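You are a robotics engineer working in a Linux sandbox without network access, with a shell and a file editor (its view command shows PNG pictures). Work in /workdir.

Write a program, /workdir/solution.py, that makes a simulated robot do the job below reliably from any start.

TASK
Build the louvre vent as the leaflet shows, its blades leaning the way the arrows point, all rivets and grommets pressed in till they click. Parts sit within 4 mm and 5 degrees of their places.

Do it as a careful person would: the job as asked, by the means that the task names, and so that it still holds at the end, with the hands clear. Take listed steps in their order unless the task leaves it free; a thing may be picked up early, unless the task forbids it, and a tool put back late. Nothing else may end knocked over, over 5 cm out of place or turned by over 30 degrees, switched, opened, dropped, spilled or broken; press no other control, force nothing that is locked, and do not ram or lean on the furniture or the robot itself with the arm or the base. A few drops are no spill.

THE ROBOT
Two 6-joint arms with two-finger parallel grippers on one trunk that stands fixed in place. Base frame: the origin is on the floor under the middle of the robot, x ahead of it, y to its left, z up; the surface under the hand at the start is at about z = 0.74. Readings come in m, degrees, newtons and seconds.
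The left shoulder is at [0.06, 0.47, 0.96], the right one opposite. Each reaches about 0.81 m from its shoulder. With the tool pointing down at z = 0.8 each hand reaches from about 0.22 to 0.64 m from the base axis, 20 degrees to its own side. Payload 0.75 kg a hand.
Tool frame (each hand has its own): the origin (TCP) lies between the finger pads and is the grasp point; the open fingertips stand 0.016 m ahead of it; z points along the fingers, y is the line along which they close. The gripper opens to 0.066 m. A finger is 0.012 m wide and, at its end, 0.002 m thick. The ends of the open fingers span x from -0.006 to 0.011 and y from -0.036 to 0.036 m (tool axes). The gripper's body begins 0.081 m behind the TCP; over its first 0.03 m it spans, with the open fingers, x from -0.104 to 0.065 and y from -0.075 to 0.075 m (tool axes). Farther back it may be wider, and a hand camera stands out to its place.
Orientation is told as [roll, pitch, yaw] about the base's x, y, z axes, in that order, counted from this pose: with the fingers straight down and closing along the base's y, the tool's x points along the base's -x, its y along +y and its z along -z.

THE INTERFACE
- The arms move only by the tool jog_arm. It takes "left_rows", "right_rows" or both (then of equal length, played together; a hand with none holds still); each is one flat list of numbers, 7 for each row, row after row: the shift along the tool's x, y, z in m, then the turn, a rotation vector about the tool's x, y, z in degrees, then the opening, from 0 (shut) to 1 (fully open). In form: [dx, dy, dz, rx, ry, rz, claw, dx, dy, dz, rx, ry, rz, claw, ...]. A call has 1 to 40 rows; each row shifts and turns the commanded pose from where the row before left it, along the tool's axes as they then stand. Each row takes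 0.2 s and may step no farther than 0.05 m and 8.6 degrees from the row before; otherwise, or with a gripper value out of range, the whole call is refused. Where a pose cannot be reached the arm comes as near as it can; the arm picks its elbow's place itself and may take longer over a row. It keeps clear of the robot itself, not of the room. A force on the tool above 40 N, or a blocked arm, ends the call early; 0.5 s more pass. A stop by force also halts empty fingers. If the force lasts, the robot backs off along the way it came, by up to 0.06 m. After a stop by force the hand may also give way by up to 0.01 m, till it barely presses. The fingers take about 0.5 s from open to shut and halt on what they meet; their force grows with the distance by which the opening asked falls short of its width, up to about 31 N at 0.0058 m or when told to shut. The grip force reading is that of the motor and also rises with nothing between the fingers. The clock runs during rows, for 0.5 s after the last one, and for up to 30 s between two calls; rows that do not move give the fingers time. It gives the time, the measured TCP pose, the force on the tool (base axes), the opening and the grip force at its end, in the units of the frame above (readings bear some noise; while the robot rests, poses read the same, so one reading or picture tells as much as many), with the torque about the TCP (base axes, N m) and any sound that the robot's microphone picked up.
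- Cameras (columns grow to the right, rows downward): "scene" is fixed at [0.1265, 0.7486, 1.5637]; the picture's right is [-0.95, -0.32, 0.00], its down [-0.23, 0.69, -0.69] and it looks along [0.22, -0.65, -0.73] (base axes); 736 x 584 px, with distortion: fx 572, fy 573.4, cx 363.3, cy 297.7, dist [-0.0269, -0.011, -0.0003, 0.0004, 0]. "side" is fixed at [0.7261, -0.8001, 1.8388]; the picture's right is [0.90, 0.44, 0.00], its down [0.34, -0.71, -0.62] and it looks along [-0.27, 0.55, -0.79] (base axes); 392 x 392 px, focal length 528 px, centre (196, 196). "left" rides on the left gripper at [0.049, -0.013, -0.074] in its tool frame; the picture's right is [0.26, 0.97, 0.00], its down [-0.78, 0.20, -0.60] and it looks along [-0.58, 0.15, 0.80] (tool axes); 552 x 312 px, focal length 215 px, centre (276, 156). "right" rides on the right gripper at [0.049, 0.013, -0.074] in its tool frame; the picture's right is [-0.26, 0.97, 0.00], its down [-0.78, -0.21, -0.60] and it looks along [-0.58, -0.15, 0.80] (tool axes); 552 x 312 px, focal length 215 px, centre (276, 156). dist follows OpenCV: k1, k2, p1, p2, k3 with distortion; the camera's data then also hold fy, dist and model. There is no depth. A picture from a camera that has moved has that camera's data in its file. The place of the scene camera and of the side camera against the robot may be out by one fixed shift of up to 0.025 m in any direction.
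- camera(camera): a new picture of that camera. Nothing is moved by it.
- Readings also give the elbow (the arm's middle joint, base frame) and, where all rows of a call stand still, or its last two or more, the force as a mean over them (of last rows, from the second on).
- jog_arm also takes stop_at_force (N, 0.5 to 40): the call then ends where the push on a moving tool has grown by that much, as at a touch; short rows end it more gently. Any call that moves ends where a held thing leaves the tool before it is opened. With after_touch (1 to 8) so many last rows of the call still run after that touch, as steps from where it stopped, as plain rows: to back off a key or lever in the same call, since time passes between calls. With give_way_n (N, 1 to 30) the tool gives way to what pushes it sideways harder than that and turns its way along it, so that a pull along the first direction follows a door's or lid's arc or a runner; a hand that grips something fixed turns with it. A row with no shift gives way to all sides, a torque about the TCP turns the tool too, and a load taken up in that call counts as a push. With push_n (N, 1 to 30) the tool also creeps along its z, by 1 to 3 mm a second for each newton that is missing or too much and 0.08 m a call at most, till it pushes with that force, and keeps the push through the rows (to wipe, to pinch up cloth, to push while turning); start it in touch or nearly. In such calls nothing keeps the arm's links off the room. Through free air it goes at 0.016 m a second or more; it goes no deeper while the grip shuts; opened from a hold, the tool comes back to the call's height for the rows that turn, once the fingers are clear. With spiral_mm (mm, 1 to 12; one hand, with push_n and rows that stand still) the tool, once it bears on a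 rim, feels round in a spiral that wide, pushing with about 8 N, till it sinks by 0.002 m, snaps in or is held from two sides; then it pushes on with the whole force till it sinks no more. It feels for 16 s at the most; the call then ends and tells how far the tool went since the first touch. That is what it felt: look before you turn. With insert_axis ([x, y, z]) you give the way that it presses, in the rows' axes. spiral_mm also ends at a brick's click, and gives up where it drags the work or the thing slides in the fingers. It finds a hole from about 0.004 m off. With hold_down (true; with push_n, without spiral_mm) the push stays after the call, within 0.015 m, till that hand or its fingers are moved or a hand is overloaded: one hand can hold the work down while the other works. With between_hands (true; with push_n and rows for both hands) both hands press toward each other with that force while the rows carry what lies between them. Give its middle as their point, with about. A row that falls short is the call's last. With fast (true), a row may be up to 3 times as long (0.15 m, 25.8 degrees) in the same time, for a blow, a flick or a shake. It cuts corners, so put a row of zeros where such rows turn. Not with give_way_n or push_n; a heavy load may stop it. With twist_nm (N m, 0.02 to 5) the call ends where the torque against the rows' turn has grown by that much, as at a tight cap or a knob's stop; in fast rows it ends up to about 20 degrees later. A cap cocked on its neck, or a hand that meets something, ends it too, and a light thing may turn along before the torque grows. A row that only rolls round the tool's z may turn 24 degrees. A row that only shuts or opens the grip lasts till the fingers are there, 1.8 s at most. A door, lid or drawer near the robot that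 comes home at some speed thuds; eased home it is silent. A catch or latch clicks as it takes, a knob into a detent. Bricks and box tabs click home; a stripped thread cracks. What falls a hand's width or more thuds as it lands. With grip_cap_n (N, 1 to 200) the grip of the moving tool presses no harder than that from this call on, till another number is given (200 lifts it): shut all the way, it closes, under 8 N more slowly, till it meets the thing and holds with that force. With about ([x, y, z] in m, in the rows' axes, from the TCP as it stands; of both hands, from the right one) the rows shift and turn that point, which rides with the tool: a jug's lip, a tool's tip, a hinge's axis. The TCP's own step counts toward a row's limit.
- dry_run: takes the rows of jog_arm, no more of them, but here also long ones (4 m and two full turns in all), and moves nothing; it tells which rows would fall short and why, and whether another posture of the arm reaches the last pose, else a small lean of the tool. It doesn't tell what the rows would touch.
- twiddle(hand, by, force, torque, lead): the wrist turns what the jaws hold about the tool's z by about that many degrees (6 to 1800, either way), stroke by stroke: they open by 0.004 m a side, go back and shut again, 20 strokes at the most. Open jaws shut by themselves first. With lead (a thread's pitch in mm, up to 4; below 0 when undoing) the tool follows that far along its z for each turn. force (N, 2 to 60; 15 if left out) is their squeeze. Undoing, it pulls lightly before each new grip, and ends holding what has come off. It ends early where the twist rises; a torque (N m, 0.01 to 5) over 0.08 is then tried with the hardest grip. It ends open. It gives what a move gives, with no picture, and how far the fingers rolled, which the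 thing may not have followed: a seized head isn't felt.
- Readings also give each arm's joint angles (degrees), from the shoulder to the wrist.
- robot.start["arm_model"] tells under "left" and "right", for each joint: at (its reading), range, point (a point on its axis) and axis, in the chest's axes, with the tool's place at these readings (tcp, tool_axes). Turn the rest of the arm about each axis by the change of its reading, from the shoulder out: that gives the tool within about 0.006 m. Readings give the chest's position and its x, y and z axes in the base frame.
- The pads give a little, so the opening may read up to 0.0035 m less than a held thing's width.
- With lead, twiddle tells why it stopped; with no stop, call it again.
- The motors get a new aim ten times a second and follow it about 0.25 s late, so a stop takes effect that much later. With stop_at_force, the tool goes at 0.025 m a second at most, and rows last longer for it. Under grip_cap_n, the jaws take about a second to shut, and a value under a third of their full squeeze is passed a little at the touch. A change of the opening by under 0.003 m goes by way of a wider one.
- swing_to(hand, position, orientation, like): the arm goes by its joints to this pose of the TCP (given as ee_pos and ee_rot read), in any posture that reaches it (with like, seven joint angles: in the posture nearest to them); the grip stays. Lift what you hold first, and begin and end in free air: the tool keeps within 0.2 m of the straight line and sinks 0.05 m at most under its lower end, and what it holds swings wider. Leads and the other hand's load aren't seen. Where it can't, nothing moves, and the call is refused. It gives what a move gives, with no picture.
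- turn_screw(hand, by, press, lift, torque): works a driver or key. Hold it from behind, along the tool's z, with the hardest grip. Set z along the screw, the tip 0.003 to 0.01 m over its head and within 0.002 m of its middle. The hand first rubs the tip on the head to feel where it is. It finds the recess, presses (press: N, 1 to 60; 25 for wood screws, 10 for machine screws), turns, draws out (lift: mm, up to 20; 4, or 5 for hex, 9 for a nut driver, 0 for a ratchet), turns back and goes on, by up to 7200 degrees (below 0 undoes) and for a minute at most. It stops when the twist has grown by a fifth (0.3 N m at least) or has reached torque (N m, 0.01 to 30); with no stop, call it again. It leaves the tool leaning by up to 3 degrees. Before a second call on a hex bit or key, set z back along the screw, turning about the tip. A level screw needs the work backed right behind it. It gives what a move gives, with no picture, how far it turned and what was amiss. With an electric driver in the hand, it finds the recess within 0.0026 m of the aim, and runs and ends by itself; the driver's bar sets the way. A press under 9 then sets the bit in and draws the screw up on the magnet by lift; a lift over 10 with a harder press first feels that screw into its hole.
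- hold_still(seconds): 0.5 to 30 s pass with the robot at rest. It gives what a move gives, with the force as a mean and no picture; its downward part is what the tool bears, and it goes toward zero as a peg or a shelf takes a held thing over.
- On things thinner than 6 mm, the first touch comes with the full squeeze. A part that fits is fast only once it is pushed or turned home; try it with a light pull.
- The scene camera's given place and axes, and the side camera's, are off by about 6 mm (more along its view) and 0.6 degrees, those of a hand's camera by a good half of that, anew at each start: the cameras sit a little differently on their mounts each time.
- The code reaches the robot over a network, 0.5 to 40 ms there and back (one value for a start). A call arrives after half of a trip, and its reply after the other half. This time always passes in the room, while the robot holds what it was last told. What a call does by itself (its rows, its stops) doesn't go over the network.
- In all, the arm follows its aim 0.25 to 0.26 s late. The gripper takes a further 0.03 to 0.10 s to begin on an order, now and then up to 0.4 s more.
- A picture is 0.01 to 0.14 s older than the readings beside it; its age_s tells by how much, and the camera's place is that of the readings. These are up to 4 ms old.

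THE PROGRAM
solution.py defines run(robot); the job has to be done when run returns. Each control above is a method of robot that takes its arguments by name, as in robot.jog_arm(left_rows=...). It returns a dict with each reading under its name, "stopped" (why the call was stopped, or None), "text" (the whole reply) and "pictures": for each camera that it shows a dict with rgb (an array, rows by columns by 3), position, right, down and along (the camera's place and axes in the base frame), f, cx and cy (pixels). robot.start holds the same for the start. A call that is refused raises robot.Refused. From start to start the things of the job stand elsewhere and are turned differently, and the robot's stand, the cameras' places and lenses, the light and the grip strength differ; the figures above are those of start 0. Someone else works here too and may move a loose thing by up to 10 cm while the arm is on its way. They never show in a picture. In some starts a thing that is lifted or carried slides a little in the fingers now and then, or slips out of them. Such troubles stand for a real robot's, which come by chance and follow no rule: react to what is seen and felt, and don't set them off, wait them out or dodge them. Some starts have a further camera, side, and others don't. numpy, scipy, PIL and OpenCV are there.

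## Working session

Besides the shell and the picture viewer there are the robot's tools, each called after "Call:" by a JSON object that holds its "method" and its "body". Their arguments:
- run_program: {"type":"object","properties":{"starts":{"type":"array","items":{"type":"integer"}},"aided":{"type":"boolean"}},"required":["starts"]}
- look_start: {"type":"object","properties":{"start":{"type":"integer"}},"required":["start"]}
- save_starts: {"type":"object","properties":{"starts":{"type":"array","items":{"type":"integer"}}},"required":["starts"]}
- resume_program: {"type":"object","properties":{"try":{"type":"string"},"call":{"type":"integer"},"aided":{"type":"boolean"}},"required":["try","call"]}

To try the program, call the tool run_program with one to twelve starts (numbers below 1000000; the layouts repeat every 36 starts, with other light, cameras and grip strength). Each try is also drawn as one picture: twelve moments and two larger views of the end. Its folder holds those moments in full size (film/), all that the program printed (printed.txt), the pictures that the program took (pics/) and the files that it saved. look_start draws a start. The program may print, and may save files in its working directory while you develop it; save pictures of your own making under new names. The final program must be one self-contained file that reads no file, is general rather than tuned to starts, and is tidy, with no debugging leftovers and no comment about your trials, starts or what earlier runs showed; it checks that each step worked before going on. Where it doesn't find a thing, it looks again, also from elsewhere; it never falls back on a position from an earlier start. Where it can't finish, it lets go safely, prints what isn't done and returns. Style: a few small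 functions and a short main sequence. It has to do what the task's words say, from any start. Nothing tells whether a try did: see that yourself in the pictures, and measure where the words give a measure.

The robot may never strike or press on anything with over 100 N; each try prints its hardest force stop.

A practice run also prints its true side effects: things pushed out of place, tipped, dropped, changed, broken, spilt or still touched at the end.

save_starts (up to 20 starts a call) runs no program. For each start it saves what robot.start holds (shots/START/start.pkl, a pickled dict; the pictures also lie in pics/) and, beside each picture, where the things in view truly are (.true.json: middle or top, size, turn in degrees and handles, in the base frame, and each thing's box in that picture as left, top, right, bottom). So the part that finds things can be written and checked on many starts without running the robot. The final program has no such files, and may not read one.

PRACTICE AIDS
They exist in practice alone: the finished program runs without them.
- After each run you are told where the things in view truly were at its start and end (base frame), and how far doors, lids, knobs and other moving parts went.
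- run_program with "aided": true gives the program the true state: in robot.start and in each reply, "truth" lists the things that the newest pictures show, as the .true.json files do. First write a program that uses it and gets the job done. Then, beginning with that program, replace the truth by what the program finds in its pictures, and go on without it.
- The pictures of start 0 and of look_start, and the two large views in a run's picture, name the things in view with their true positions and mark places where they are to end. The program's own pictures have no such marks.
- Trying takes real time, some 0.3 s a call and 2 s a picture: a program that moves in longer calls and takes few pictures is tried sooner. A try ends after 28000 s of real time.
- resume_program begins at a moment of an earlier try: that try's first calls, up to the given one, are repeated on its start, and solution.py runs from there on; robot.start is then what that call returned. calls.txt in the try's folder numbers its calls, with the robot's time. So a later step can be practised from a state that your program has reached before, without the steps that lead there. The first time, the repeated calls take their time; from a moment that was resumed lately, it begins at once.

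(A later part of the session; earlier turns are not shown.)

Call:
{"method": "run_program", "body": {"starts": [0,3,13,22,34,15,8,26]}}

```text
start 0: the program ran to its end; ended at 379 s after 201 calls; force stops 0; side effects: vent rivet0 on the floor; picture: runs/013_start0/film.png
truly, at the start (base frame, m): insect screen middle [0.567, -0.265, 0.761], turned -90.0 degrees; slotted blade comb middle [0.37, 0.02, 0.775], turned 0.0 degrees; slotted blade comb middle [0.315, 0.02, 0.775], turned 0.0 degrees; louvre blade middle [0.305, -0.265, 0.775], turned -90.0 degrees; louvre blade middle [0.336, -0.265, 0.775], turned -90.0 degrees; louvre blade middle [0.367, -0.265, 0.775], turned -90.0 degrees; louvre blade middle [0.398, -0.265, 0.775], turned -90.0 degrees; louvre blade middle [0.429, -0.265, 0.775], turned -90.0 degrees; louvre blade middle [0.46, -0.265, 0.775], turned -90.0 degrees; face frame middle [0.527, 0.386, 0.77], turned -109.0 degrees; push rivet middle [0.272, 0.297, 0.751], turned 102.0 degrees; rubber grommet middle [0.32, 0.375, 0.768], turned -90.0 degrees; push rivet middle [0.406, 0.191, 0.763], turned 177.0 degrees; rubber grommet middle [0.32, 0.32, 0.768], turned -90.0 degrees; push rivet middle [0.537, 0.219, 0.763], turned -71.0 degrees; rubber grommet middle [0.32, 0.265, 0.768], turned -90.0 degrees
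truly, at the end (base frame, m): insect screen middle [0.464, 0.02, 0.771], turned -91.0 degrees; slotted blade comb middle [0.462, -0.066, 0.789], turned -91.0 degrees; slotted blade comb middle [0.464, 0.106, 0.789], turned -91.0 degrees; louvre blade middle [0.24, -0.263, 0.775], turned -91.0 degrees; louvre blade middle [0.271, -0.263, 0.775], turned -91.0 degrees; louvre blade middle [0.302, -0.263, 0.775], turned -91.0 degrees; louvre blade middle [0.333, -0.263, 0.775], turned -91.0 degrees; louvre blade middle [0.364, -0.264, 0.775], turned -91.0 degrees; louvre blade middle [0.395, -0.264, 0.775], turned -91.0 degrees; face frame middle [0.473, 0.386, 0.77], turned -110.0 degrees; rubber grommet middle [0.263, 0.378, 0.768], turned -91.0 degrees; push rivet middle [0.346, 0.192, 0.763], turned 177.0 degrees; rubber grommet middle [0.262, 0.323, 0.768], turned -91.0 degrees; push rivet middle [0.478, 0.219, 0.763], turned -72.0 degrees; rubber grommet middle [0.261, 0.268, 0.768], turned -91.0 degrees; push rivet middle [0.279, 0.462, 0.751], turned -10.0 degrees
Not done, because the comb could not be brought to its place: fit combs, fit blades, fit frame, fit rivets
calls 201 pics 73 sim 379.1 cpu 55

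start 3: the program ran to its end; ended at 1088 s after 639 calls; force stops 0; side effects: none; picture: runs/013_start3/film.png
truly, at the start (base frame, m): insect screen middle [0.567, -0.215, 0.761], turned -90.0 degrees; slotted blade comb middle [0.37, 0.07, 0.775], turned 0.0 degrees; slotted blade comb middle [0.315, 0.07, 0.775], turned 0.0 degrees; louvre blade middle [0.305, -0.215, 0.775], turned -90.0 degrees; louvre blade middle [0.336, -0.215, 0.775], turned -90.0 degrees; louvre blade middle [0.367, -0.215, 0.775], turned -90.0 degrees; louvre blade middle [0.398, -0.215, 0.775], turned -90.0 degrees; louvre blade middle [0.429, -0.215, 0.775], turned -90.0 degrees; louvre blade middle [0.46, -0.215, 0.775], turned -90.0 degrees; face frame middle [0.535, 0.355, 0.77], turned -90.0 degrees; push rivet middle [0.298, 0.198, 0.763], turned 118.0 degrees; rubber grommet middle [0.32, 0.425, 0.768], turned -90.0 degrees; push rivet middle [0.307, 0.458, 0.763], turned 154.0 degrees; rubber grommet middle [0.32, 0.37, 0.768], turned -90.0 degrees; push rivet middle [0.413, 0.358, 0.759], turned 88.0 degrees; rubber grommet middle [0.32, 0.315, 0.768], turned -90.0 degrees
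truly, at the end (base frame, m): insect screen middle [0.464, 0.071, 0.771], turned -90.0 degrees; slotted blade comb middle [0.463, -0.014, 0.789], turned -90.0 degrees; slotted blade comb middle [0.463, 0.158, 0.789], turned -90.0 degrees; louvre blade middle [0.472, 0.072, 0.804], turned -90.0 degrees; louvre blade middle [0.496, 0.071, 0.804], turned -90.0 degrees; louvre blade middle [0.52, 0.071, 0.804], turned -90.0 degrees; louvre blade middle [0.4, 0.071, 0.804], turned -90.0 degrees; louvre blade middle [0.424, 0.071, 0.804], turned -90.0 degrees; louvre blade middle [0.448, 0.071, 0.804], turned -90.0 degrees; face frame middle [0.462, 0.072, 0.823], turned -90.0 degrees; push rivet middle [0.237, 0.201, 0.763], turned 118.0 degrees; rubber grommet middle [0.261, 0.428, 0.768], turned -90.0 degrees; push rivet middle [0.557, 0.01, 0.816], turned -138.0 degrees; rubber grommet middle [0.26, 0.373, 0.768], turned -90.0 degrees; rubber grommet middle [0.26, 0.318, 0.768], turned -90.0 degrees; push rivet middle [0.483, 0.475, 0.751], turned 17.0 degrees
Not done, because the rivet is not where it was: fit rivets
calls 639 pics 240 sim 1088.1 cpu 196

start 13: the program ran to its end; ended at 863 s after 580 calls; force stops 0; side effects: none; picture: runs/013_start13/film.png
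truly, at the start (base frame, m): insect screen middle [0.567, -0.315, 0.761], turned -90.0 degrees; slotted blade comb middle [0.37, -0.03, 0.775], turned 0.0 degrees; slotted blade comb middle [0.315, -0.03, 0.775], turned 0.0 degrees; louvre blade middle [0.305, -0.315, 0.775], turned -90.0 degrees; louvre blade middle [0.336, -0.315, 0.775], turned -90.0 degrees; louvre blade middle [0.367, -0.315, 0.775], turned -90.0 degrees; louvre blade middle [0.398, -0.315, 0.775], turned -90.0 degrees; louvre blade middle [0.429, -0.315, 0.775], turned -90.0 degrees; louvre blade middle [0.46, -0.315, 0.775], turned -90.0 degrees; face frame middle [0.551, 0.304, 0.769], turned -90.0 degrees; push rivet middle [0.498, 0.181, 0.763], turned 93.0 degrees; rubber grommet middle [0.32, 0.325, 0.768], turned -90.0 degrees; push rivet middle [0.443, 0.133, 0.763], turned 94.0 degrees; rubber grommet middle [0.32, 0.27, 0.768], turned -90.0 degrees; push rivet middle [0.354, 0.434, 0.747], turned 2.0 degrees; rubber grommet middle [0.32, 0.215, 0.768], turned -90.0 degrees
truly, at the end (base frame, m): insect screen middle [0.459, -0.03, 0.771], turned -90.0 degrees; slotted blade comb middle [0.457, -0.117, 0.789], turned -90.0 degrees; slotted blade comb middle [0.457, 0.056, 0.789], turned -90.0 degrees; louvre blade middle [0.24, -0.315, 0.775], turned -90.0 degrees; louvre blade middle [0.271, -0.315, 0.775], turned -90.0 degrees; louvre blade middle [0.302, -0.315, 0.775], turned -90.0 degrees; louvre blade middle [0.419, -0.036, 0.793], turned -105.0 degrees; louvre blade middle [0.419, -0.048, 0.794], turned -98.0 degrees; louvre blade middle [0.442, -0.03, 0.804], turned -90.0 degrees; face frame middle [0.488, 0.305, 0.769], turned -90.0 degrees; push rivet middle [0.432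, 0.181, 0.763], turned 92.0 degrees; rubber grommet middle [0.254, 0.325, 0.768], turned -89.0 degrees; push rivet middle [0.377, 0.133, 0.763], turned 94.0 degrees; rubber grommet middle [0.254, 0.27, 0.768], turned -90.0 degrees; push rivet middle [0.354, 0.434, 0.747], turned 2.0 degrees; rubber grommet middle [0.254, 0.215, 0.768], turned -90.0 degrees
Not done, because the blade could not be brought to its place: fit blades, fit frame, fit rivets
calls 580 pics 257 sim 862.8 cpu 210

start 22: the program ran to its end; ended at 970 s after 568 calls; force stops 0; side effects: none; picture: runs/013_start22/film.png
truly, at the start (base frame, m): insect screen middle [0.562, -0.196, 0.761], turned -85.0 degrees; slotted blade comb middle [0.37, 0.07, 0.775], turned 0.0 degrees; slotted blade comb middle [0.315, 0.07, 0.775], turned 0.0 degrees; louvre blade middle [0.305, -0.215, 0.775], turned -90.0 degrees; louvre blade middle [0.336, -0.215, 0.775], turned -90.0 degrees; louvre blade middle [0.367, -0.215, 0.775], turned -90.0 degrees; louvre blade middle [0.398, -0.215, 0.775], turned -90.0 degrees; louvre blade middle [0.429, -0.215, 0.775], turned -90.0 degrees; louvre blade middle [0.46, -0.215, 0.775], turned -90.0 degrees; face frame middle [0.533, 0.439, 0.77], turned 29.0 degrees; push rivet middle [0.288, 0.476, 0.751], turned -90.0 degrees; rubber grommet middle [0.32, 0.425, 0.768], turned -90.0 degrees; push rivet middle [0.461, 0.236, 0.763], turned 102.0 degrees; rubber grommet middle [0.32, 0.37, 0.768], turned -90.0 degrees; push rivet middle [0.57, 0.266, 0.763], turned -172.0 degrees; rubber grommet middle [0.32, 0.315, 0.768], turned -90.0 degrees
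truly, at the end (base frame, m): insect screen middle [0.467, 0.068, 0.771], turned -90.0 degrees; slotted blade comb middle [0.466, -0.018, 0.789], turned -90.0 degrees; slotted blade comb middle [0.466, 0.154, 0.789], turned -90.0 degrees; louvre blade middle [0.475, 0.067, 0.804], turned -90.0 degrees; louvre blade middle [0.499, 0.067, 0.804], turned -90.0 degrees; louvre blade middle [0.523, 0.067, 0.804], turned -90.0 degrees; louvre blade middle [0.403, 0.067, 0.804], turned -90.0 degrees; louvre blade middle [0.427, 0.067, 0.804], turned -90.0 degrees; louvre blade middle [0.451, 0.068, 0.804], turned -90.0 degrees; face frame middle [0.467, 0.069, 0.823], turned -90.0 degrees; push rivet middle [0.283, 0.472, 0.751], turned -104.0 degrees; rubber grommet middle [0.262, 0.425, 0.768], turned -90.0 degrees; push rivet middle [0.561, 0.006, 0.816], turned 132.0 degrees; rubber grommet middle [0.262, 0.37, 0.768], turned -90.0 degrees; push rivet middle [0.376, 0.042, 0.828], turned 160.0 degrees; rubber grommet middle [0.262, 0.315, 0.768], turned -90.0 degrees
Not done, because the rivet is not where it was: fit rivets
calls 568 pics 223 sim 970.2 cpu 180

start 34: the program ran to its end; ended at 255 s after 145 calls; force stops 1, the hardest at 46 N; side effects: none; picture: runs/013_start34/film.png
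truly, at the start (base frame, m): insect screen middle [0.567, -0.415, 0.761], turned -90.0 degrees; slotted blade comb middle [0.37, -0.13, 0.775], turned 0.0 degrees; slotted blade comb middle [0.315, -0.13, 0.775], turned 0.0 degrees; louvre blade middle [0.305, -0.415, 0.775], turned -90.0 degrees; louvre blade middle [0.336, -0.415, 0.775], turned -90.0 degrees; louvre blade middle [0.367, -0.415, 0.775], turned -90.0 degrees; louvre blade middle [0.398, -0.415, 0.775], turned -90.0 degrees; louvre blade middle [0.429, -0.415, 0.775], turned -90.0 degrees; louvre blade middle [0.46, -0.415, 0.775], turned -90.0 degrees; face frame middle [0.536, 0.167, 0.77], turned -93.0 degrees; push rivet middle [0.302, 0.343, 0.747], turned 180.0 degrees; rubber grommet middle [0.32, 0.225, 0.768], turned -90.0 degrees; push rivet middle [0.417, 0.305, 0.751], turned -63.0 degrees; rubber grommet middle [0.32, 0.17, 0.768], turned -90.0 degrees; push rivet middle [0.319, 0.004, 0.763], turned 54.0 degrees; rubber grommet middle [0.32, 0.115, 0.768], turned -90.0 degrees
truly, at the end (base frame, m): insect screen middle [0.476, -0.128, 0.771], turned -89.0 degrees; slotted blade comb middle [0.477, -0.214, 0.789], turned -89.0 degrees; slotted blade comb middle [0.265, -0.13, 0.775], turned 0.0 degrees; louvre blade middle [0.257, -0.415, 0.775], turned -90.0 degrees; louvre blade middle [0.288, -0.415, 0.775], turned -90.0 degrees; louvre blade middle [0.319, -0.415, 0.775], turned -90.0 degrees; louvre blade middle [0.35, -0.415, 0.775], turned -90.0 degrees; louvre blade middle [0.381, -0.414, 0.775], turned -90.0 degrees; louvre blade middle [0.412, -0.414, 0.775], turned -90.0 degrees; face frame middle [0.486, 0.168, 0.77], turned -93.0 degrees; push rivet middle [0.302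, 0.343, 0.747], turned 180.0 degrees; rubber grommet middle [0.267, 0.225, 0.768], turned -92.0 degrees; push rivet middle [0.417, 0.305, 0.751], turned -63.0 degrees; rubber grommet middle [0.268, 0.17, 0.768], turned -90.0 degrees; push rivet middle [0.267, 0.004, 0.763], turned 54.0 degrees; rubber grommet middle [0.268, 0.115, 0.768], turned -90.0 degrees
Not done, because the comb could not be brought to its place: fit combs, fit blades, fit frame, fit rivets
calls 145 pics 52 sim 255.2 cpu 39

start 15: the program ran to its end; ended at 556 s after 327 calls; force stops 0; side effects: none; picture: runs/013_start15/film.png
truly, at the start (base frame, m): insect screen middle [0.567, -0.315, 0.761], turned -90.0 degrees; slotted blade comb middle [0.37, -0.03, 0.775], turned 0.0 degrees; slotted blade comb middle [0.315, -0.03, 0.775], turned 0.0 degrees; louvre blade middle [0.305, -0.315, 0.775], turned -90.0 degrees; louvre blade middle [0.336, -0.315, 0.775], turned -90.0 degrees; louvre blade middle [0.367, -0.315, 0.775], turned -90.0 degrees; louvre blade middle [0.398, -0.315, 0.775], turned -90.0 degrees; louvre blade middle [0.429, -0.315, 0.775], turned -90.0 degrees; louvre blade middle [0.46, -0.315, 0.775], turned -90.0 degrees; face frame middle [0.535, 0.255, 0.77], turned -90.0 degrees; push rivet middle [0.363, 0.115, 0.763], turned -44.0 degrees; rubber grommet middle [0.32, 0.325, 0.768], turned -90.0 degrees; push rivet middle [0.425, 0.398, 0.751], turned 91.0 degrees; rubber grommet middle [0.32, 0.27, 0.768], turned -90.0 degrees; push rivet middle [0.325, 0.117, 0.763], turned -30.0 degrees; rubber grommet middle [0.32, 0.215, 0.768], turned -90.0 degrees
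truly, at the end (base frame, m): insect screen middle [0.46, -0.029, 0.771], turned -91.0 degrees; slotted blade comb middle [0.459, -0.116, 0.789], turned -90.0 degrees; slotted blade comb middle [0.46, 0.055, 0.789], turned -91.0 degrees; louvre blade middle [0.237, -0.314, 0.775], turned -90.0 degrees; louvre blade middle [0.268, -0.314, 0.775], turned -90.0 degrees; louvre blade middle [0.299, -0.315, 0.775], turned -90.0 degrees; louvre blade middle [0.33, -0.315, 0.775], turned -90.0 degrees; louvre blade middle [0.408, -0.028, 0.805], turned -98.0 degrees; louvre blade middle [0.444, -0.03, 0.804], turned -90.0 degrees; face frame middle [0.475, 0.254, 0.77], turned -91.0 degrees; push rivet middle [0.299, 0.116, 0.763], turned -44.0 degrees; rubber grommet middle [0.258, 0.326, 0.768], turned -90.0 degrees; push rivet middle [0.425, 0.398, 0.751], turned 91.0 degrees; rubber grommet middle [0.258, 0.271, 0.768], turned -90.0 degrees; push rivet middle [0.261, 0.118, 0.763], turned -31.0 degrees; rubber grommet middle [0.257, 0.216, 0.768], turned -90.0 degrees
Not done, because the left arm was stopped: fit blades, fit frame, fit rivets
calls 327 pics 120 sim 555.5 cpu 99

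start 8: the program ran to its end; ended at 366 s after 220 calls; force stops 0; side effects: none; picture: runs/013_start8/film.png
truly, at the start (base frame, m): insect screen middle [0.617, -0.415, 0.761], turned -90.0 degrees; slotted blade comb middle [0.42, -0.13, 0.775], turned 0.0 degrees; slotted blade comb middle [0.365, -0.13, 0.775], turned 0.0 degrees; louvre blade middle [0.355, -0.415, 0.775], turned -90.0 degrees; louvre blade middle [0.386, -0.415, 0.775], turned -90.0 degrees; louvre blade middle [0.417, -0.415, 0.775], turned -90.0 degrees; louvre blade middle [0.448, -0.415, 0.775], turned -90.0 degrees; louvre blade middle [0.479, -0.415, 0.775], turned -90.0 degrees; louvre blade middle [0.51, -0.415, 0.775], turned -90.0 degrees; face frame middle [0.585, 0.155, 0.77], turned -90.0 degrees; push rivet middle [0.389, 0.274, 0.751], turned -18.0 degrees; rubber grommet middle [0.37, 0.225, 0.768], turned -90.0 degrees; push rivet middle [0.447, 0.313, 0.751], turned 141.0 degrees; rubber grommet middle [0.37, 0.17, 0.768], turned -90.0 degrees; push rivet middle [0.453, 0.251, 0.763], turned 159.0 degrees; rubber grommet middle [0.37, 0.115, 0.768], turned -90.0 degrees
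truly, at the end (base frame, m): insect screen middle [0.463, -0.128, 0.771], turned -90.0 degrees; slotted blade comb middle [0.463, -0.215, 0.789], turned -90.0 degrees; slotted blade comb middle [0.462, -0.043, 0.789], turned -90.0 degrees; louvre blade middle [0.245, -0.415, 0.775], turned -90.0 degrees; louvre blade middle [0.276, -0.415, 0.775], turned -90.0 degrees; louvre blade middle [0.307, -0.414, 0.775], turned -90.0 degrees; louvre blade middle [0.338, -0.414, 0.775], turned -90.0 degrees; louvre blade middle [0.369, -0.414, 0.775], turned -90.0 degrees; louvre blade middle [0.4, -0.413, 0.775], turned -90.0 degrees; face frame middle [0.474, 0.157, 0.77], turned -90.0 degrees; push rivet middle [0.363, 0.274, 0.751], turned -58.0 degrees; rubber grommet middle [0.256, 0.226, 0.768], turned -90.0 degrees; rubber grommet middle [0.256, 0.171, 0.768], turned -90.0 degrees; push rivet middle [0.341, 0.252, 0.763], turned 159.0 degrees; rubber grommet middle [0.257, 0.116, 0.768], turned -90.0 degrees; push rivet middle [0.516, 0.282, 0.751], turned 117.0 degrees
Not done, because the comb is not where it was: fit combs, fit blades, fit frame, fit rivets
calls 220 pics 81 sim 365.7 cpu 64

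start 26: the program ran to its end; ended at 289 s after 145 calls; force stops 0; side effects: vent rivet1 on the floor; picture: runs/013_start26/film.png
truly, at the start (base frame, m): insect screen middle [0.667, -0.315, 0.761], turned -90.0 degrees; slotted blade comb middle [0.47, -0.03, 0.775], turned 0.0 degrees; slotted blade comb middle [0.415, -0.03, 0.775], turned 0.0 degrees; louvre blade middle [0.405, -0.315, 0.775], turned -90.0 degrees; louvre blade middle [0.436, -0.315, 0.775], turned -90.0 degrees; louvre blade middle [0.467, -0.315, 0.775], turned -90.0 degrees; louvre blade middle [0.498, -0.315, 0.775], turned -90.0 degrees; louvre blade middle [0.529, -0.315, 0.775], turned -90.0 degrees; louvre blade middle [0.56, -0.315, 0.775], turned -90.0 degrees; face frame middle [0.64, 0.273, 0.77], turned 11.0 degrees; push rivet middle [0.459, 0.467, 0.748], turned -142.0 degrees; rubber grommet middle [0.42, 0.325, 0.768], turned -90.0 degrees; push rivet middle [0.375, 0.035, 0.751], turned -131.0 degrees; rubber grommet middle [0.42, 0.27, 0.768], turned -90.0 degrees; push rivet middle [0.497, 0.407, 0.751], turned -120.0 degrees; rubber grommet middle [0.42, 0.215, 0.768], turned -90.0 degrees
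truly, at the end (base frame, m): insect screen middle [0.475, -0.028, 0.771], turned -91.0 degrees; slotted blade comb middle [0.35, -0.034, 0.767], turned 179.0 degrees; slotted blade comb middle [0.264, -0.026, 0.775], turned -1.0 degrees; louvre blade middle [0.25, -0.311, 0.775], turned -91.0 degrees; louvre blade middle [0.279, -0.311, 0.775], turned -91.0 degrees; louvre blade middle [0.312, -0.311, 0.775], turned -91.0 degrees; louvre blade middle [0.343, -0.312, 0.775], turned -91.0 degrees; louvre blade middle [0.374, -0.312, 0.775], turned -91.0 degrees; louvre blade middle [0.405, -0.312, 0.775], turned -91.0 degrees; face frame middle [0.499, 0.274, 0.77], turned 10.0 degrees; push rivet middle [0.459, 0.467, 0.748], turned -142.0 degrees; rubber grommet middle [0.273, 0.33, 0.768], turned -91.0 degrees; rubber grommet middle [0.272, 0.275, 0.768], turned -91.0 degrees; push rivet middle [0.497, 0.407, 0.751], turned -120.0 degrees; rubber grommet middle [0.271, 0.219, 0.768], turned -91.0 degrees; push rivet middle [0.234, 0.191, 0.763], turned -165.0 degrees
Not done, because the comb is not where it was: fit combs, fit blades, fit frame, fit rivets
calls 145 pics 39 sim 288.5 cpu 40
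```

```bash
cd /workdir; cat > lg.sh <<'E'
#!/bin/bash
# lg.sh run [from-pattern] : short log
sed -n "/${2:-.}/,\$p" runs/$1/log.txt | grep -v -e "^    pic [0-9]* . [a-z]* q0.[5-9]" -e "^    best" -e "^seek \[" -e "^next_leg" -e "^pull" -e odds -e "^    pic .* \(all\|housing\|board\) q" | sed '/^Traceback/,$d; /File "/,$d' | sed 's/  */ /g; s/\[ /[/g; s/ \]/]/g; s/-0\. /0 /g; s/-0\.\]/0]/g; s/\. / /g; s/\.\]/]/g; s/\[call /[/; s/ -> / /; s/ ! call / !/; s/ waist.*//; s/ aside \[0 0\]//; s/ q \[.*//' | cut -c1-170
E
./lg.sh 013_start3 "next_move.*screen" | sed '/next_move.*frame/q' | head -120
```

```text
next_move [50 t98] screen right cost 8.1 lean 10>10 from [42 -285.5 0] to [-186 0 46.5] final False
take_hold [56 t109] True screen opening 11.0 err [-0.5 -0.1 -1.1 0 -0.2 -0.2]
 pic 15 r screen WIDE q0.40/0.69 [0.2 -0.3 -7.4 0.3 0.6 0.4]
 lined [63 t122] [0.7 0.5 0.3 0 -0.1 -0.1]
 at 0 lag 0.2 [0.3 -0.3 0 0 -0.1 -0.1] F [1 2 6]
sits [68 t128] True screen [0.2 -0.4 0.4 0.1 -0.8 0]
next_move [68 t128] screen left cost 1.4 lean 11>10 from [-185.8 -0.4 46.9] to [0 0 10] final True
take_hold [76 t151] True screen opening 10.9 err [0 -0.8 -0.6 0.1 0.2 0.1]
 lined [89 t173] [0 0 -0.9 0.1 0 0.1]
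 at 61 lag 1.3 [0.7 -0.2 0.4 -0.5 -0.1 0] F [2 -2 2]
 at 45 lag -1.5 [0.2 0.4 -2.1 0.3 0 0.3] F [-3 4 1]
 at 30 lag 0.9 [0.2 -1 0.4 0.3 0.1 0.1] F [1 0 2]
 at 12 lag 0.5 [1.7 -1 -0.2 0.3 0.2 0.3] F [6 -6 -1]
 at 1 lag 1.9 [0.3 -1 1.6 -0.2 0 -0.2] F [0 1 1]
sits [109 t191] True screen [0.7 -0.2 0.6 0.1 -0.4 -0.4]
next_move [109 t191] comb right cost 2.0 lean 20>20 from [-155 -0.5 0] to [0 -86 13] final True
take_hold [116 t210] True comb opening 10.2 err [0.3 -0.1 -0.2 0 0.1 0.1]
 lined [124 t225] [0.1 -0.7 0.1 0 0.1 -0.2]
 at 44 lag -0.4 [1.3 -0.1 -0.5 0.3 -0.1 -0.1] F [2 2 1]
 at 43 lag -1.5 [0.3 0.1 -1.5 -0.2 0 0] F [7 12 -2]
 at 34 lag 2.5 [0.3 0.7 2.3 0.2 -0.1 0.1] F [1 2 1]
 at 24 lag 1.2 [0.1 -0.2 1.2 0.2 0 0] F [2 2 2]
 at 16 lag 0.7 [0.1 0 0.6 0.1 0 0] F [0 0 1]
sits [144 t241] True comb [-0.4 -0.3 2 0.2 0.5 0]
next_move [144 t241] comb left cost 2.8 lean 0>0 from [-210 -0.5 0] to [0 86 13] final True
take_hold [152 t266] True comb opening 10.0 err [-0.2 -0.4 -0.8 -0.2 0.1 -0.1]
 lined [161 t286] [0.5 0.6 0.1 0.2 -0.1 0.1]
 at 44 lag 0.1 [-0.2 0.2 -0.3 0.3 0.2 0.1] F [2 -1 1]
 at 43 lag -1.4 [0.9 -0.7 -1.4 0 0 0] F [7 -6 -2]
 at 34 lag -2.8 [0.4 -0.6 -3 0 0.1 -0.1] F [0 0 1]
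 at 24 lag -1.0 [0.2 -0.2 -1.2 0 0.2 -0.1] F [1 -2 1]
 at 16 lag -0.4 [0.2 -0.3 -0.7 -0.1 0.2 0] F [0 -1 1]
sits [181 t301] True comb [0 0.5 2.1 0.2 -0.3 0]
next_move [181 t301] blade right cost 4.1 lean 10>37 from [-65 -285.5 0] to [-1.3 0 31.5] final True
 pic 72 r comb q0.36/0.55 [0 0 0 0 0 0]
 pic 73 r comb WIDE q0.40/0.59 [0.5 2.2 -2.7 -0.3 0.4 0.2]
take_hold [189 t321] True blade opening 2.3 err [0.3 -0.1 -0.3 -0.2 -0.2 0]
 pic 76 r blade WIDE q0.63/0.71 [6.3 2.5 0.5 3.8 -7.7 0.3]
 lined [201 t344] [0.4 -0.8 0.6 -0.1 0 -0.2]
 pic 79 l blade WIDE q0.55/0.70 [-6.8 2.7 2.1 0.6 8.4 -0.6]
 at 34 lag 7.1 [-6.2 2.4 3.9 0.1 8.8 0.1] F [-9 -15 7]
 pic 81 l blade WIDE q0.58/0.69 [3.8 2.2 0.5 0.5 -4.4 -0.4]
 at 34 lag -10.1 [7.7 0 -7.9 0.1 -4.1 0.5] F [4 12 4]
 at 27 lag -2.5 [2.5 -0.3 -2.1 0.1 0.5 0.6] F [-2 -7 0]
 at 18 lag -0.4 [1 -0.4 0.1 -0.2 0.4 0.3] F [-3 -9 1]
 pic 86 r comb q0.35/0.38 [0 0 0 0 0 0]
 at 10 lag -1.1 [1.5 -0.4 -0.3 -0.2 0.3 0.3] F [-4 -8 2]
sits [221 t364] True blade [0.5 -0.5 2.6 -0.3 -0.2 0.7]
next_move [221 t364] blade right cost 3.8 lean 10>37 from [-96 -285.5 0] to [-25.2 -0.1 31.5] final True
 pic 90 r comb q0.33/0.35 [0 0 0 0 0 0]
 pic 91 r comb q0.18/0.30 [0 0 0 0 0 0]
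take_hold [232 t386] True blade opening 2.0 err [-1.1 0.5 0 -0.1 0.1 0]
 lined [242 t406] [0.3 -0.8 0.9 -0.1 0.1 -0.3]
 at 34 lag 1.6 [-0.3 0.6 1.2 0.2 0 0.2] F [-4 -8 0]
 at 27 lag 0.8 [0.2 0.7 0.5 0.3 0 0.1] F [-3 -8 0]
 at 18 lag 1.1 [0 0.9 0.6 0.4 0 0.1] F [-4 -8 2]
 at 10 lag 1.6 [-0.5 -0.1 1.4 0.2 0.1 0] F [-3 -8 1]
sits [259 t423] True blade [0 -0.1 1.5 0.2 -0.8 -0.2]
next_move [259 t423] blade right cost 3.7 lean 10>37 from [-127 -285.5 0] to [-49.6 -0.3 31.5] final True
take_hold [268 t443] True blade opening 2.3 err [0.9 0.6 0.2 -0.1 0 -0.2]
 lined [281 t467] [0.5 -0.1 -1.9 -0.2 0 0.3]
 at 34 lag -0.4 [1 1.5 -0.3 0.2 0.1 0.1] F [-4 -8 0]
 at 27 lag 0.5 [0.4 -0.1 0.4 0.3 0.2 0.1] F [-3 -7 1]
 at 18 lag -0.3 [1 0.5 -0.1 0.2 0 0.2] F [-4 -8 0]
 at 10 lag -0.5 [1.1 0.6 -0.2 0.2 0.1 0.1] F [-3 -8 1]
sits [298 t483] False blade [1.2 0.2 3 0 -1.2 -0.2]
TROUBLE [298 t483] put the blade does not sit in its place
PRINT the blade does not sit in its place
recover [298 t483] 
next_move [303 t502] blade right cost 11.1 lean 38>37 from [-49.6 -0.6 34.4] to [-49.6 -0.3 31.5] final True
take_hold [314 t529] True blade opening 2.0 err [-0.6 -2.1 -0.5 0.3 0 -0.2]
 lined [326 t548] [-0.2 0.4 -0.7 0.1 0.1 0.2]
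 at 34 lag -2.4 [2.4 0.8 -1.8 0.3 -0.6 0.1] F [-3 -9 1]
 at 27 lag -1.7 [2.1 -0.5 -1.2 0.2 -0.3 0.2] F [-2 -7 2]
 at 18 lag 2.0 [-0.2 -0.5 1.3 0.4 -0.4 0.4] F [-3 -5 4]
 at 10 lag -0.1 [0.8 -0.2 -0.1 0.2 0 0.2] F [-3 -7 2]
sits [343 t564] True blade [0 -0.2 0.9 0.3 -0.6 -0.2]
next_move [343 t564] blade right cost 5.8 lean 20>40 from [-158 -285.5 0] to [70.1 0.3 31.5] final True
 pic 139 r comb q0.42/0.43 [0 0 0 0 0 0]
 pic 140 r comb q0.41/0.43 [0 0 0 0 0 0]
take_hold [352 t584] True blade opening 2.3 err [-0.1 0 0.3 0 -0.1 -0.1]
 lined [361 t604] [0.2 -0.6 -0.4 -0.1 0 -0.1]
 at 34 lag 0.1 [1.6 -1 0.9 -0.3 0 0] F [-6 -7 1]
 at 27 lag -0.4 [1.4 -1.1 0.4 0 -0.1 0.1] F [-4 -6 0]
 at 18 lag -0.1 [1.3 0.2 0.7 -0.2 0.1 0.1] F [-6 -9 0]
 at 10 lag 0.3 [1 -1.7 0.5 -0.1 0.2 -0.4] F [-5 -6 0]
sits [378 t619] True blade [0.2 -0.4 1.3 0.2 -0.3 -0.2]
next_move [378 t619] blade right cost 5.1 lean 10>37 from [-189 -285.5 0] to [45.9 0.1 31.5] final True
 pic 155 r comb q0.26/0.36 [0 0 0 0 0 0]
take_hold [388 t642] True blade opening 2.2 err [0.1 0.1 -0.3 -0.1 0 0]
 lined [401 t667] [0.7 0.7 1.2 -0.1 -0.2 0.3]
 at 34 lag 1.2 [0.3 0.3 1 0.4 0.1 0] F [-4 -9 1]
 at 27 lag 3.3 [-1 0.3 3.1 0.1 -0.3 0.1] F [-5 -7 1]
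 at 27 lag 1.8 [-0.1 -0.1 1.9 -0.1 -0.3 0] F [-3 -1 1]
 at 18 lag 1.9 [-0.2 0 2.1 0.1 -0.1 0] F [-6 -7 1]
 at 10 lag 2.5 [-0.2 -0.2 2.4 0.3 0 0.1] F [-6 -8 2]
sits [421 t684] True blade [1.1 -0.2 1.3 0.2 -1.1 -0.2]
next_move [421 t684] blade right cost 4.3 lean 10>37 from [-220 -285.5 0] to [21.9 0.1 31.5] final True
take_hold [431 t706] True blade opening 2.3 err [0.8 -0.2 1.1 0.1 0 0.1]
 lined [440 t726] [0.1 -0.5 0.7 -0.1 -0.1 0.1]
 at 34 lag -0.2 [1 -2 -0.2 -0.3 -0.2 -0.1] F [-4 -8 1]
 at 27 lag -1.0 [1.7 -1.3 -0.2 -0.2 -0.2 0.1] F [-5 -8 0]
 at 18 lag 0.1 [1.3 -1.2 0.8 0 -0.3 0.2] F [-6 -8 1]
 at 10 lag 1.4 [0.7 -1.3 1.9 0.1 -0.5 0.2] F [-5 -8 2]
sits [457 t741] True blade [1.2 -0.2 2 -0.2 -0.6 0.2]
next_move [457 t741] frame left cost 9.7 lean 20>20 from [10.2 284.3 0.5] to [0 0 53] final True
```

```bash
cd /workdir; ./lg.sh 013_start3 "next_move.*frame" | grep -v "^ pic.* q0.[0-4]" | head -70; echo ======; ./lg.sh 013_start22 "next_move.*frame" | grep -v "^ pic.* q0.[0-4]" | head -70
```

```text
next_move [457 t741] frame left cost 9.7 lean 20>20 from [10.2 284.3 0.5] to [0 0 53] final True
take_hold [467 t767] True frame opening 23.1 err [0.7 -0.3 0.3 0.2 0.2 0.1]
 lined [477 t787] [-0.5 -0.6 -0.4 0 0 -0.1]
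 at 4 lag 5.0 [1.1 -0.7 2.3 -0.5 1 -0.1] F [0 -2 6]
 at 4 lag 6.5 [0.9 -0.8 1.5 0.6 2.1 -0.1] F [3 -6 12]
 lined [492 t803] [-0.3 -0.6 -0.4 -0.2 0 0.1] aside [-0.4 0.3]
 pic 202 r frame WIDE q0.61/0.68 [-0.1 -1.6 0.8 2.9 -0.1 0.8]
 pic 201 l frame WIDE q0.51/0.64 [2.9 1.7 -1.5 -2.5 1.8 -0.6]
 at 4 lag 5.0 [1.9 0 0.5 0.4 2 0.4] F [-2 2 3]
 pic 204 r frame WIDE q0.59/0.65 [-3.2 -0.6 -0.1 2.1 -1.2 0.9]
 pic 203 l frame WIDE q0.56/0.63 [3.2 0.6 0 -2 1.8 -1]
 at 4 lag 1.3 [1.1 0.7 -1.2 0.4 1 0] F [7 -9 -4]
 at 0 lag 2.7 [-1.7 0.1 1.9 -0.1 -0.3 -0.2] F [7 -10 -3]
sits [506 t816] True frame [-1.7 0.1 0.4 0.3 -0.4 0]
seek [511 t838] [[-215.0, 388.0, 13.0, 1.0, 0]]
next_move [511 t838] rivet left cost 3.2 lean 30>30 from [-215.3 387.9 12.7] to [94 -62 12] final True
take_hold [522 t861] True rivet opening 13.4 err [0.2 -0.5 -0.4 0 0 -0.1]
 lined [534 t883] [0.5 -0.2 3.4 0 -0.1 0]
 at 7 lag 0.6 [0.1 0.5 0.5 0.1 -0.3 0] F [2 -1 2]
 at 3 lag 1.3 [1.1 0.3 1.2 0 -0.3 0] F [-6 6 1]
 at 0 lag 2.1 [1.2 0.1 2.1 -0.1 -0.3 -0.4] F [3 -1 2]
 !540 t889.5 None heard: snap
sits [545 t895] True rivet [0.3 -0.9 0 0.1 0.1 0]
seek [549 t912] [[12.0, 401.0, 12.0, 1.0, 0]]
next_move [549 t912] rivet left cost 0.3 lean 10>10 from [11.8 401 12.4] to [-94 -62 12] final True
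take_hold [558 t925] False rivet opening 0.4 err [-0.5 1 0.1 -0.2 0 0]
TROUBLE [558 t925] pick the rivet is not where it was
PRINT the rivet is not where it was
recover [558 t925] 
seek [566 t948] [[12.0, 401.0, 13.0, 1.0, 0]]
next_move [566 t948] rivet left cost 0.2 lean 10>10 from [11.9 401.1 12.6] to [-94 -62 12] final True
take_hold [575 t960] False rivet opening 0.0 err [-0.7 0.9 -0.4 -0.2 -0.2 0.1]
TROUBLE [575 t960] pick the rivet is not where it was
PRINT the rivet is not where it was
seek [581 t975] [[-107.0, 288.0, 8.0, -0.0, 179]]
next_move [581 t975] rivet left cost 4.8 lean 40>50 from [-107.3 287.8 7.6] to [94 62 12] final True
take_hold [591 t992] True rivet opening 13.6 err [0 0 0.9 0 0.1 -0.2]
 lined [597 t1005] [-0.3 -0.7 -0.6 0 0.1 0.3]
 at 7 lag 0.1 [1 -1.1 0.1 0 0 -0.1] F [-8 2 2]
 at 3 lag -0.4 [0.8 -0.6 -0.4 0 0 -0.2] F [0 0 2]
 at 0 lag 1.1 [0.6 -0.9 1 -0.2 0 0.1] F [2 0 5]
 !601 t1008.9 None heard: snap
sits [606 t1015] True rivet [0.1 0.4 0 0 0.1 0]
seek [610 t1030] [[12.0, 401.0, 13.0, 1.0, 0]]
next_move [610 t1030] rivet left cost 0.3 lean 10>10 from [11.5 401 12.8] to [-94 62 12] final True
take_hold [620 t1044] False rivet opening 0.0 err [0.6 0.8 0 -0.2 0.2 0.1]
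TROUBLE [620 t1044] pick the rivet is not where it was
PRINT the rivet is not where it was
recover [620 t1044] 
seek [628 t1067] [[12.0, 401.0, 13.0, 1.0, 0]]
next_move [628 t1067] rivet left cost 0.3 lean 10>10 from [11.5 401.1 12.8] to [-94 62 12] final True
take_hold [636 t1080] False rivet opening 0.1 err [-0.8 -0.1 -0.1 0 -0.2 0.2]
TROUBLE [636 t1080] pick the rivet is not where it was
PRINT the rivet is not where it was
PRINT Not done, because the rivet is not where it was: fit rivets
======
next_move [417 t665] frame left cost 8.1 lean 20>20 from [7.5 368.4 -0.1] to [0 0 53] final True
take_hold [426 t693] True frame opening 22.4 err [0.6 -0.9 -0.1 0.1 0 0]
 pic 184 l comb WIDE q0.52/0.61 [0.5 -0.7 -4.2 -1.1 2.4 0.2]
 lined [436 t715] [-0.6 0 -1.2 0.1 -0.1 -0.1]
 pic 187 r comb WIDE q0.56/0.65 [0.7 -1.6 2.3 -0.4 -4.5 -1.2]
 at 4 lag 4.3 [0.3 -0.7 3.2 0 -0.6 -0.4] F [-1 -1 7]
 at 4 lag 4.4 [0.3 -0.6 3.1 -0.1 -0.6 -0.4] F [-2 1 11]
 lined [449 t727] [0.2 0.1 0.3 -0.1 -0.1 0.2] aside [-0.4 0.3]
 at 4 lag 1.9 [-0.2 0 1.1 -0.1 0.4 -0.1] F [-1 1 2]
 at 0 lag 3.3 [0 -0.5 3.1 -0.1 0 -0.1] F [-2 3 6]
 at 0 lag 1.5 [0 0.3 1.1 0 -0.2 -0.1] F [-1 0 6]
sits [463 t739] True frame [-0.4 0.8 -0.6 -0.1 -0.4 0]
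seek [468 t758] [[-64.0, 166.0, 12.0, 1.0, 0]]
next_move [468 t758] rivet left cost 3.0 lean 30>30 from [-64.1 166 12.3] to [94 -62 12] final True
take_hold [475 t772] True rivet opening 13.3 err [-1.1 0.8 -0.6 -0.2 -0.5 0]
 lined [481 t784] [0.5 -0.3 -0.2 -0.1 0 0.3]
 at 7 lag -2.9 [-0.5 0.1 -2.9 0.2 0 -0.2] F [-3 3 1]
 at 3 lag -0.1 [0 -0.6 -0.2 0 -0.1 0] F [1 -2 3]
 at 0 lag 1.1 [0 -0.9 1.1 -0.3 -0.2 -0.1] F [-5 3 3]
 !485 t787.9 None heard: snap
 pic 206 l frame WIDE q0.62/0.70 [-4.3 6 5.5 -0.2 0.6 -0.3]
 pic 206 l rivet WIDE q0.62/0.68 [1.3 -7.7 -5.5 -0.2 0.6 0]
sits [490 t794] False rivet [1.2 -7.5 -5.3 -0.2 0.6 0]
seek [494 t811] [[46.0, 196.0, 12.0, 1.0, 0]]
next_move [494 t811] rivet left cost 0.3 lean 10>10 from [46.1 196 12.3] to [-94 -62 12] final True
take_hold [503 t825] True rivet opening 13.3 err [-0.2 -0.9 0.3 0.2 0.1 0.1]
 pic 211 l frame WIDE q0.55/0.64 [-3.8 2.5 3.5 0.5 3.5 0.2]
 lined [509 t836] [-0.4 0 -0.4 -0.1 0.1 -0.1]
 at 7 lag -0.0 [0.1 -1.2 0 0 -0.2 -0.2] F [-1 2 2]
 at 3 lag 0.4 [0.2 -1.2 0.4 -0.2 -0.2 0] F [2 -3 2]
 at 0 lag 0.7 [0.5 -1.1 0.7 -0.2 -0.1 0] F [1 -2 2]
thumb [518 t846] 
TROUBLE [527 t856] put the rivet does not click
PRINT the rivet does not click
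recover [527 t856] 
 pic 213 l all WIDE q0.50/0.57 [8.3 -7.9 -6 0.4 -1.1 0.5]
next_move [531 t863] rivet right cost 0.7 lean 9>9 from [-100.2 -53.1 77.6] to [-94 -62 12] final True
take_hold [534 t879] False rivet opening 24.0 err [-10.1 5.1 -53 -2.7 1.7 0.3]
TROUBLE [534 t879] pick the rivet is not where it was
PRINT the rivet is not where it was
seek [541 t901] [[-191.0, 401.0, 12.0, 1.0, 0]]
next_move [541 t901] rivet left cost 1.4 lean 10>10 from [-191 401.2 11.9] to [94 62 12] final True
take_hold [550 t919] False rivet opening 0.0 err [1 1.5 -1.5 -0.5 0.2 0]
TROUBLE [550 t919] pick the rivet is not where it was
PRINT the rivet is not where it was
recover [550 t919] 
seek [558 t946] [[-189.0, 401.0, 12.0, 1.0, 0]]
next_move [558 t946] rivet left cost 1.4 lean 10>10 from [-189.4 400.9 12] to [94 62 12] final True
take_hold [565 t960] False rivet opening 0.2 err [1 1.5 -1.1 -0.5 0.1 0.1]
TROUBLE [565 t960] pick the rivet is not where it was
PRINT the rivet is not where it was
PRINT Not done, because the rivet is not where it was: fit rivets
```

```bash
cd /workdir; for s in 0 34 8 26; do echo "=== $s"; ./lg.sh 013_start$s "next_move.*comb" | grep -v "^ pic.* q0.[0-4].*\[0 0 0 0 0 0\]" | head -64; done
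```

```text
=== 0
next_move [118 t240] comb right cost 0.9 lean 10>10 from [-155 -0.5 0] to [0 -86 13] final True
take_hold [129 t266] True comb opening 10.3 err [0.3 -0.1 1.3 -0.1 -0.2 -0.4]
 lined [137 t281] [0.4 -0.1 -1 0.1 -0.2 0.1]
 at 44 lag -5.4 [-1 -2.7 -6.1 -0.6 0.5 0.1] F [-6 -6 0]
 at 43 lag -2.1 [0.2 0.1 -2.2 0.2 -0.1 0.1] F [6 8 -4]
 at 34 lag -0.6 [-0.4 0.1 -0.7 0.3 -0.1 0.1] F [0 4 2]
 at 24 lag -0.7 [0.1 0 -0.9 0.1 0.1 0.1] F [-5 -5 0]
 at 16 lag -1.3 [-0.2 -0.5 -1.6 0 -0.2 0.1] F [2 3 2]
sits [157 t296] True comb [-0.1 -0.3 2 0.3 0.2 0.1]
next_move [157 t296] comb left cost 2.0 lean 10>10 from [-210 -0.5 0] to [0 86 13] final True
take_hold [166 t322] True comb opening 10.4 err [-0.1 -0.5 -1.2 0 0.1 -0.1]
 lined [175 t340] [0 0.6 -0.1 0.2 -0.1 0]
 at 44 lag -1.6 [-0.2 -0.3 -1.9 -0.6 0.2 0.2] F [0 -1 2]
 pic 64 r comb WIDE q0.58/0.64 [1 0.2 1.1 1.9 -0.2 -0.6]
 at 43 lag -0.9 [-0.3 -0.5 -1.1 0.2 -0.1 0] F [5 -6 -3]
 at 34 lag -0.7 [0.1 -0.3 -1 0.2 0.2 0] F [0 -2 2]
 at 24 lag -1.3 [-0.6 0.2 -1.8 0.3 0.4 0] F [1 -1 1]
 at 16 lag -3.5 [-0.2 -0.5 -3.8 0 0.2 0] F [1 -1 1]
 pic 71 r comb WIDE q0.62/0.69 [3.8 -2.6 4.5 0.7 -10.5 -1]
sits [195 t357] False comb [4.7 -2.6 5.7 -0.4 -6.1 0.2]
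TROUBLE [195 t357] put the comb does not sit in its place
PRINT the comb does not sit in its place
recover [195 t357] 
next_move [200 t371] comb NO PLAN
TROUBLE [200 t371] bring the comb could not be brought to its place
PRINT the comb could not be brought to its place
PRINT Not done, because the comb could not be brought to its place: fit combs, fit blades, fit frame, fit rivets
=== 34
next_move [101 t179] comb right cost 1.0 lean 10>10 from [-155 -0.5 0] to [0 -86 13] final True
 !102 t185.6 None stops so far: 1, the hardest at 46 N
 !103 t190.4 None stops so far: 1, the hardest at 46 N
 !105 t192.5 None stops so far: 1, the hardest at 46 N
 !107 t194.5 None stops so far: 1, the hardest at 46 N
 !108 t195.9 None stops so far: 1, the hardest at 46 N
 !109 t197.2 None stops so far: 1, the hardest at 46 N
 !110 t198.5 None stops so far: 1, the hardest at 46 N
take_hold [110 t198] True comb opening 10.1 err [-0.9 -0.2 -1.3 0.1 -0.4 -0.1]
 !111 t200.3 None stops so far: 1, the hardest at 46 N
 !112 t205.4 None stops so far: 1, the hardest at 46 N
 !113 t213.3 None stops so far: 1, the hardest at 46 N
 !116 t215.7 None stops so far: 1, the hardest at 46 N
 !119 t217.8 None stops so far: 1, the hardest at 46 N
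 lined [119 t218] [-0.7 -0.4 -0.4 -0.2 0 0]
 !120 t219.0 None stops so far: 1, the hardest at 46 N
 at 44 lag 0.2 [0.7 0.7 0 0 0.1 0] F [1 1 0]
 !123 t220.8 None stops so far: 1, the hardest at 46 N
 at 43 lag -0.1 [1.1 0.7 -0.4 0 -0.2 -0.1] F [6 5 -2]
 !126 t223.0 None stops so far: 1, the hardest at 46 N
 at 34 lag 0.4 [1.1 1.5 0.2 0.2 -0.1 -0.1] F [0 1 1]
 !129 t225.1 None stops so far: 1, the hardest at 46 N
 at 24 lag 0.1 [1.3 1.4 -0.1 0.2 -0.2 0.1] F [1 1 1]
 !132 t227.2 None stops so far: 1, the hardest at 46 N
 at 16 lag 0.9 [1.1 1.8 0.7 0.2 -0.1 0.2] F [1 1 1]
 !135 t229.4 None stops so far: 1, the hardest at 46 N
 !136 t231.1 None stops so far: 1, the hardest at 46 N
 !137 t232.7 None stops so far: 1, the hardest at 46 N
 pic 51 r comb WIDE q0.63/0.70 [2.2 -2.1 3.5 -0.6 -4.3 0.2]
sits [139 t233] False comb [1.7 -0.8 4.5 -0.5 -4.3 0]
TROUBLE [139 t233] put the comb does not sit in its place
PRINT the comb does not sit in its place
recover [139 t233] 
 !140 t234.8 None stops so far: 1, the hardest at 46 N
 !141 t236.5 None stops so far: 1, the hardest at 46 N
 !142 t244.6 None stops so far: 1, the hardest at 46 N
 !143 t248.5 None stops so far: 1, the hardest at 46 N
next_move [144 t248] comb NO PLAN
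TROUBLE [144 t248] bring the comb could not be brought to its place
PRINT the comb could not be brought to its place
PRINT Not done, because the comb could not be brought to its place: fit combs, fit blades, fit frame, fit rivets
 !145 t255.2 None stops so far: 1, the hardest at 46 N
=== 8
next_move [108 t170] comb right cost 1.0 lean 10>10 from [-155 -0.5 0] to [0 -86 13] final True
take_hold [118 t191] True comb opening 10.2 err [-0.1 -0.4 -0.5 0 -0.1 -0.1]
 !119 t192.9 stopped in row 6 (right hand): the held thing left the tool; the commanded pose is now the measured one stopped in row 6 (right hand): the held thing left th
TROUBLE [119 t193] pick the right arm was stopped
PRINT the right arm was stopped
recover [119 t193] 
seek [127 t211] [[-154.0, -1.0, 0.0, 1.0, 0]]
next_move [127 t211] comb right cost 1.0 lean 11>10 from [-154.4 -1.5 0.5] to [0 -86 13] final True
take_hold [133 t229] True comb opening 10.0 err [-0.3 0.1 0.9 -0.2 0 0]
 lined [141 t246] [0.5 0.2 0.9 0.1 -0.2 0]
 at 44 lag -0.0 [0.6 0.7 -0.1 0.3 0 0.1] F [0 1 1]
 at 43 lag -0.5 [0.7 0.7 -0.6 0 0.1 -0.3] F [5 5 -1]
 at 34 lag 1.0 [0.6 0.7 0.8 0 0.1 0.2] F [2 1 2]
 at 24 lag 0.5 [0.5 0.3 0.2 -0.1 0.2 0.1] F [1 0 2]
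 at 16 lag 0.5 [0.5 0.3 0.2 0 0.2 0.2] F [0 1 2]
sits [161 t262] True comb [0 -0.3 1.8 0.5 0 0.1]
next_move [161 t262] comb right cost 1.0 lean 10>10 from [-210 -0.5 0] to [0 86 13] final True
take_hold [169 t281] True comb opening 10.5 err [-0.8 0.1 -0.4 -0.3 -0.3 -0.1]
 lined [180 t301] [0.7 0 -0.5 -0.1 -0.1 -0.1]
 at 44 lag -2.5 [-0.3 1 -2.9 -0.1 0.2 -0.1] F [1 1 2]
 at 43 lag -2.2 [-1.2 -0.3 -2.8 -0.3 0.4 0.1] F [0 -1 1]
 at 34 lag -3.4 [-1 -0.9 -3.6 -0.2 0.1 0.2] F [3 4 0]
 at 24 lag -4.5 [-1.2 -1.6 -4.6 0.2 0 0] F [-1 -2 1]
 at 16 lag -2.6 [-1.2 -1.2 -2.8 -0.1 0.2 0] F [-7 -9 -2]
sits [200 t318] False comb [-0.4 0.3 -3.5 0.1 -0.3 -0.1]
TROUBLE [200 t318] put the comb does not sit in its place
PRINT the comb does not sit in its place
recover [200 t318] 
next_move [205 t331] comb right cost 4.4 lean 10>10 from [0.7 86.7 9.5] to [0 86 13] final True
 pic 80 r comb WIDE q0.54/0.69 [1.2 0.8 4.4 1.4 0.7 0.3]
take_hold [217 t355] False comb opening 13.5 err [-0.2 1.4 -1.5 -0.2 -0.1 0.1]
TROUBLE [217 t355] pick the comb is not where it was
PRINT the comb is not where it was
PRINT Not done, because the comb is not where it was: fit combs, fit blades, fit frame, fit rivets
=== 26
next_move [116 t205] comb right cost 0.9 lean 10>10 from [-155 -0.5 0] to [0 -86 13] final True
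take_hold [123 t221] True comb opening 10.2 err [1 0 1.3 -0.1 0.1 0]
 !125 t225.3 stopped in row 10 (right hand): the held thing left the tool; the commanded pose is now the measured one stopped in row 10 (right hand): the held thing left 
TROUBLE [125 t225] put the right arm was stopped
PRINT the right arm was stopped
recover [125 t225] 
seek [135 t258] [[-251.0, -6.0, 1.0, 1.0, 0]]
next_move [135 t258] comb right cost 3.1 lean 5>0 from [-250.5 -6.5 0.8] to [0 -86 13] final True
 pic 38 r comb WIDE q0.31/0.60 [8.5 -12.6 14.8 -6.5 -7.2 -0.9]
take_hold [142 t278] False comb opening 0.1 err [-0.9 0.1 0.6 -0.1 -0.1 -0.3]
TROUBLE [142 t278] pick the comb is not where it was
PRINT the comb is not where it was
PRINT Not done, because the comb is not where it was: fit combs, fit blades, fit frame, fit rivets
```

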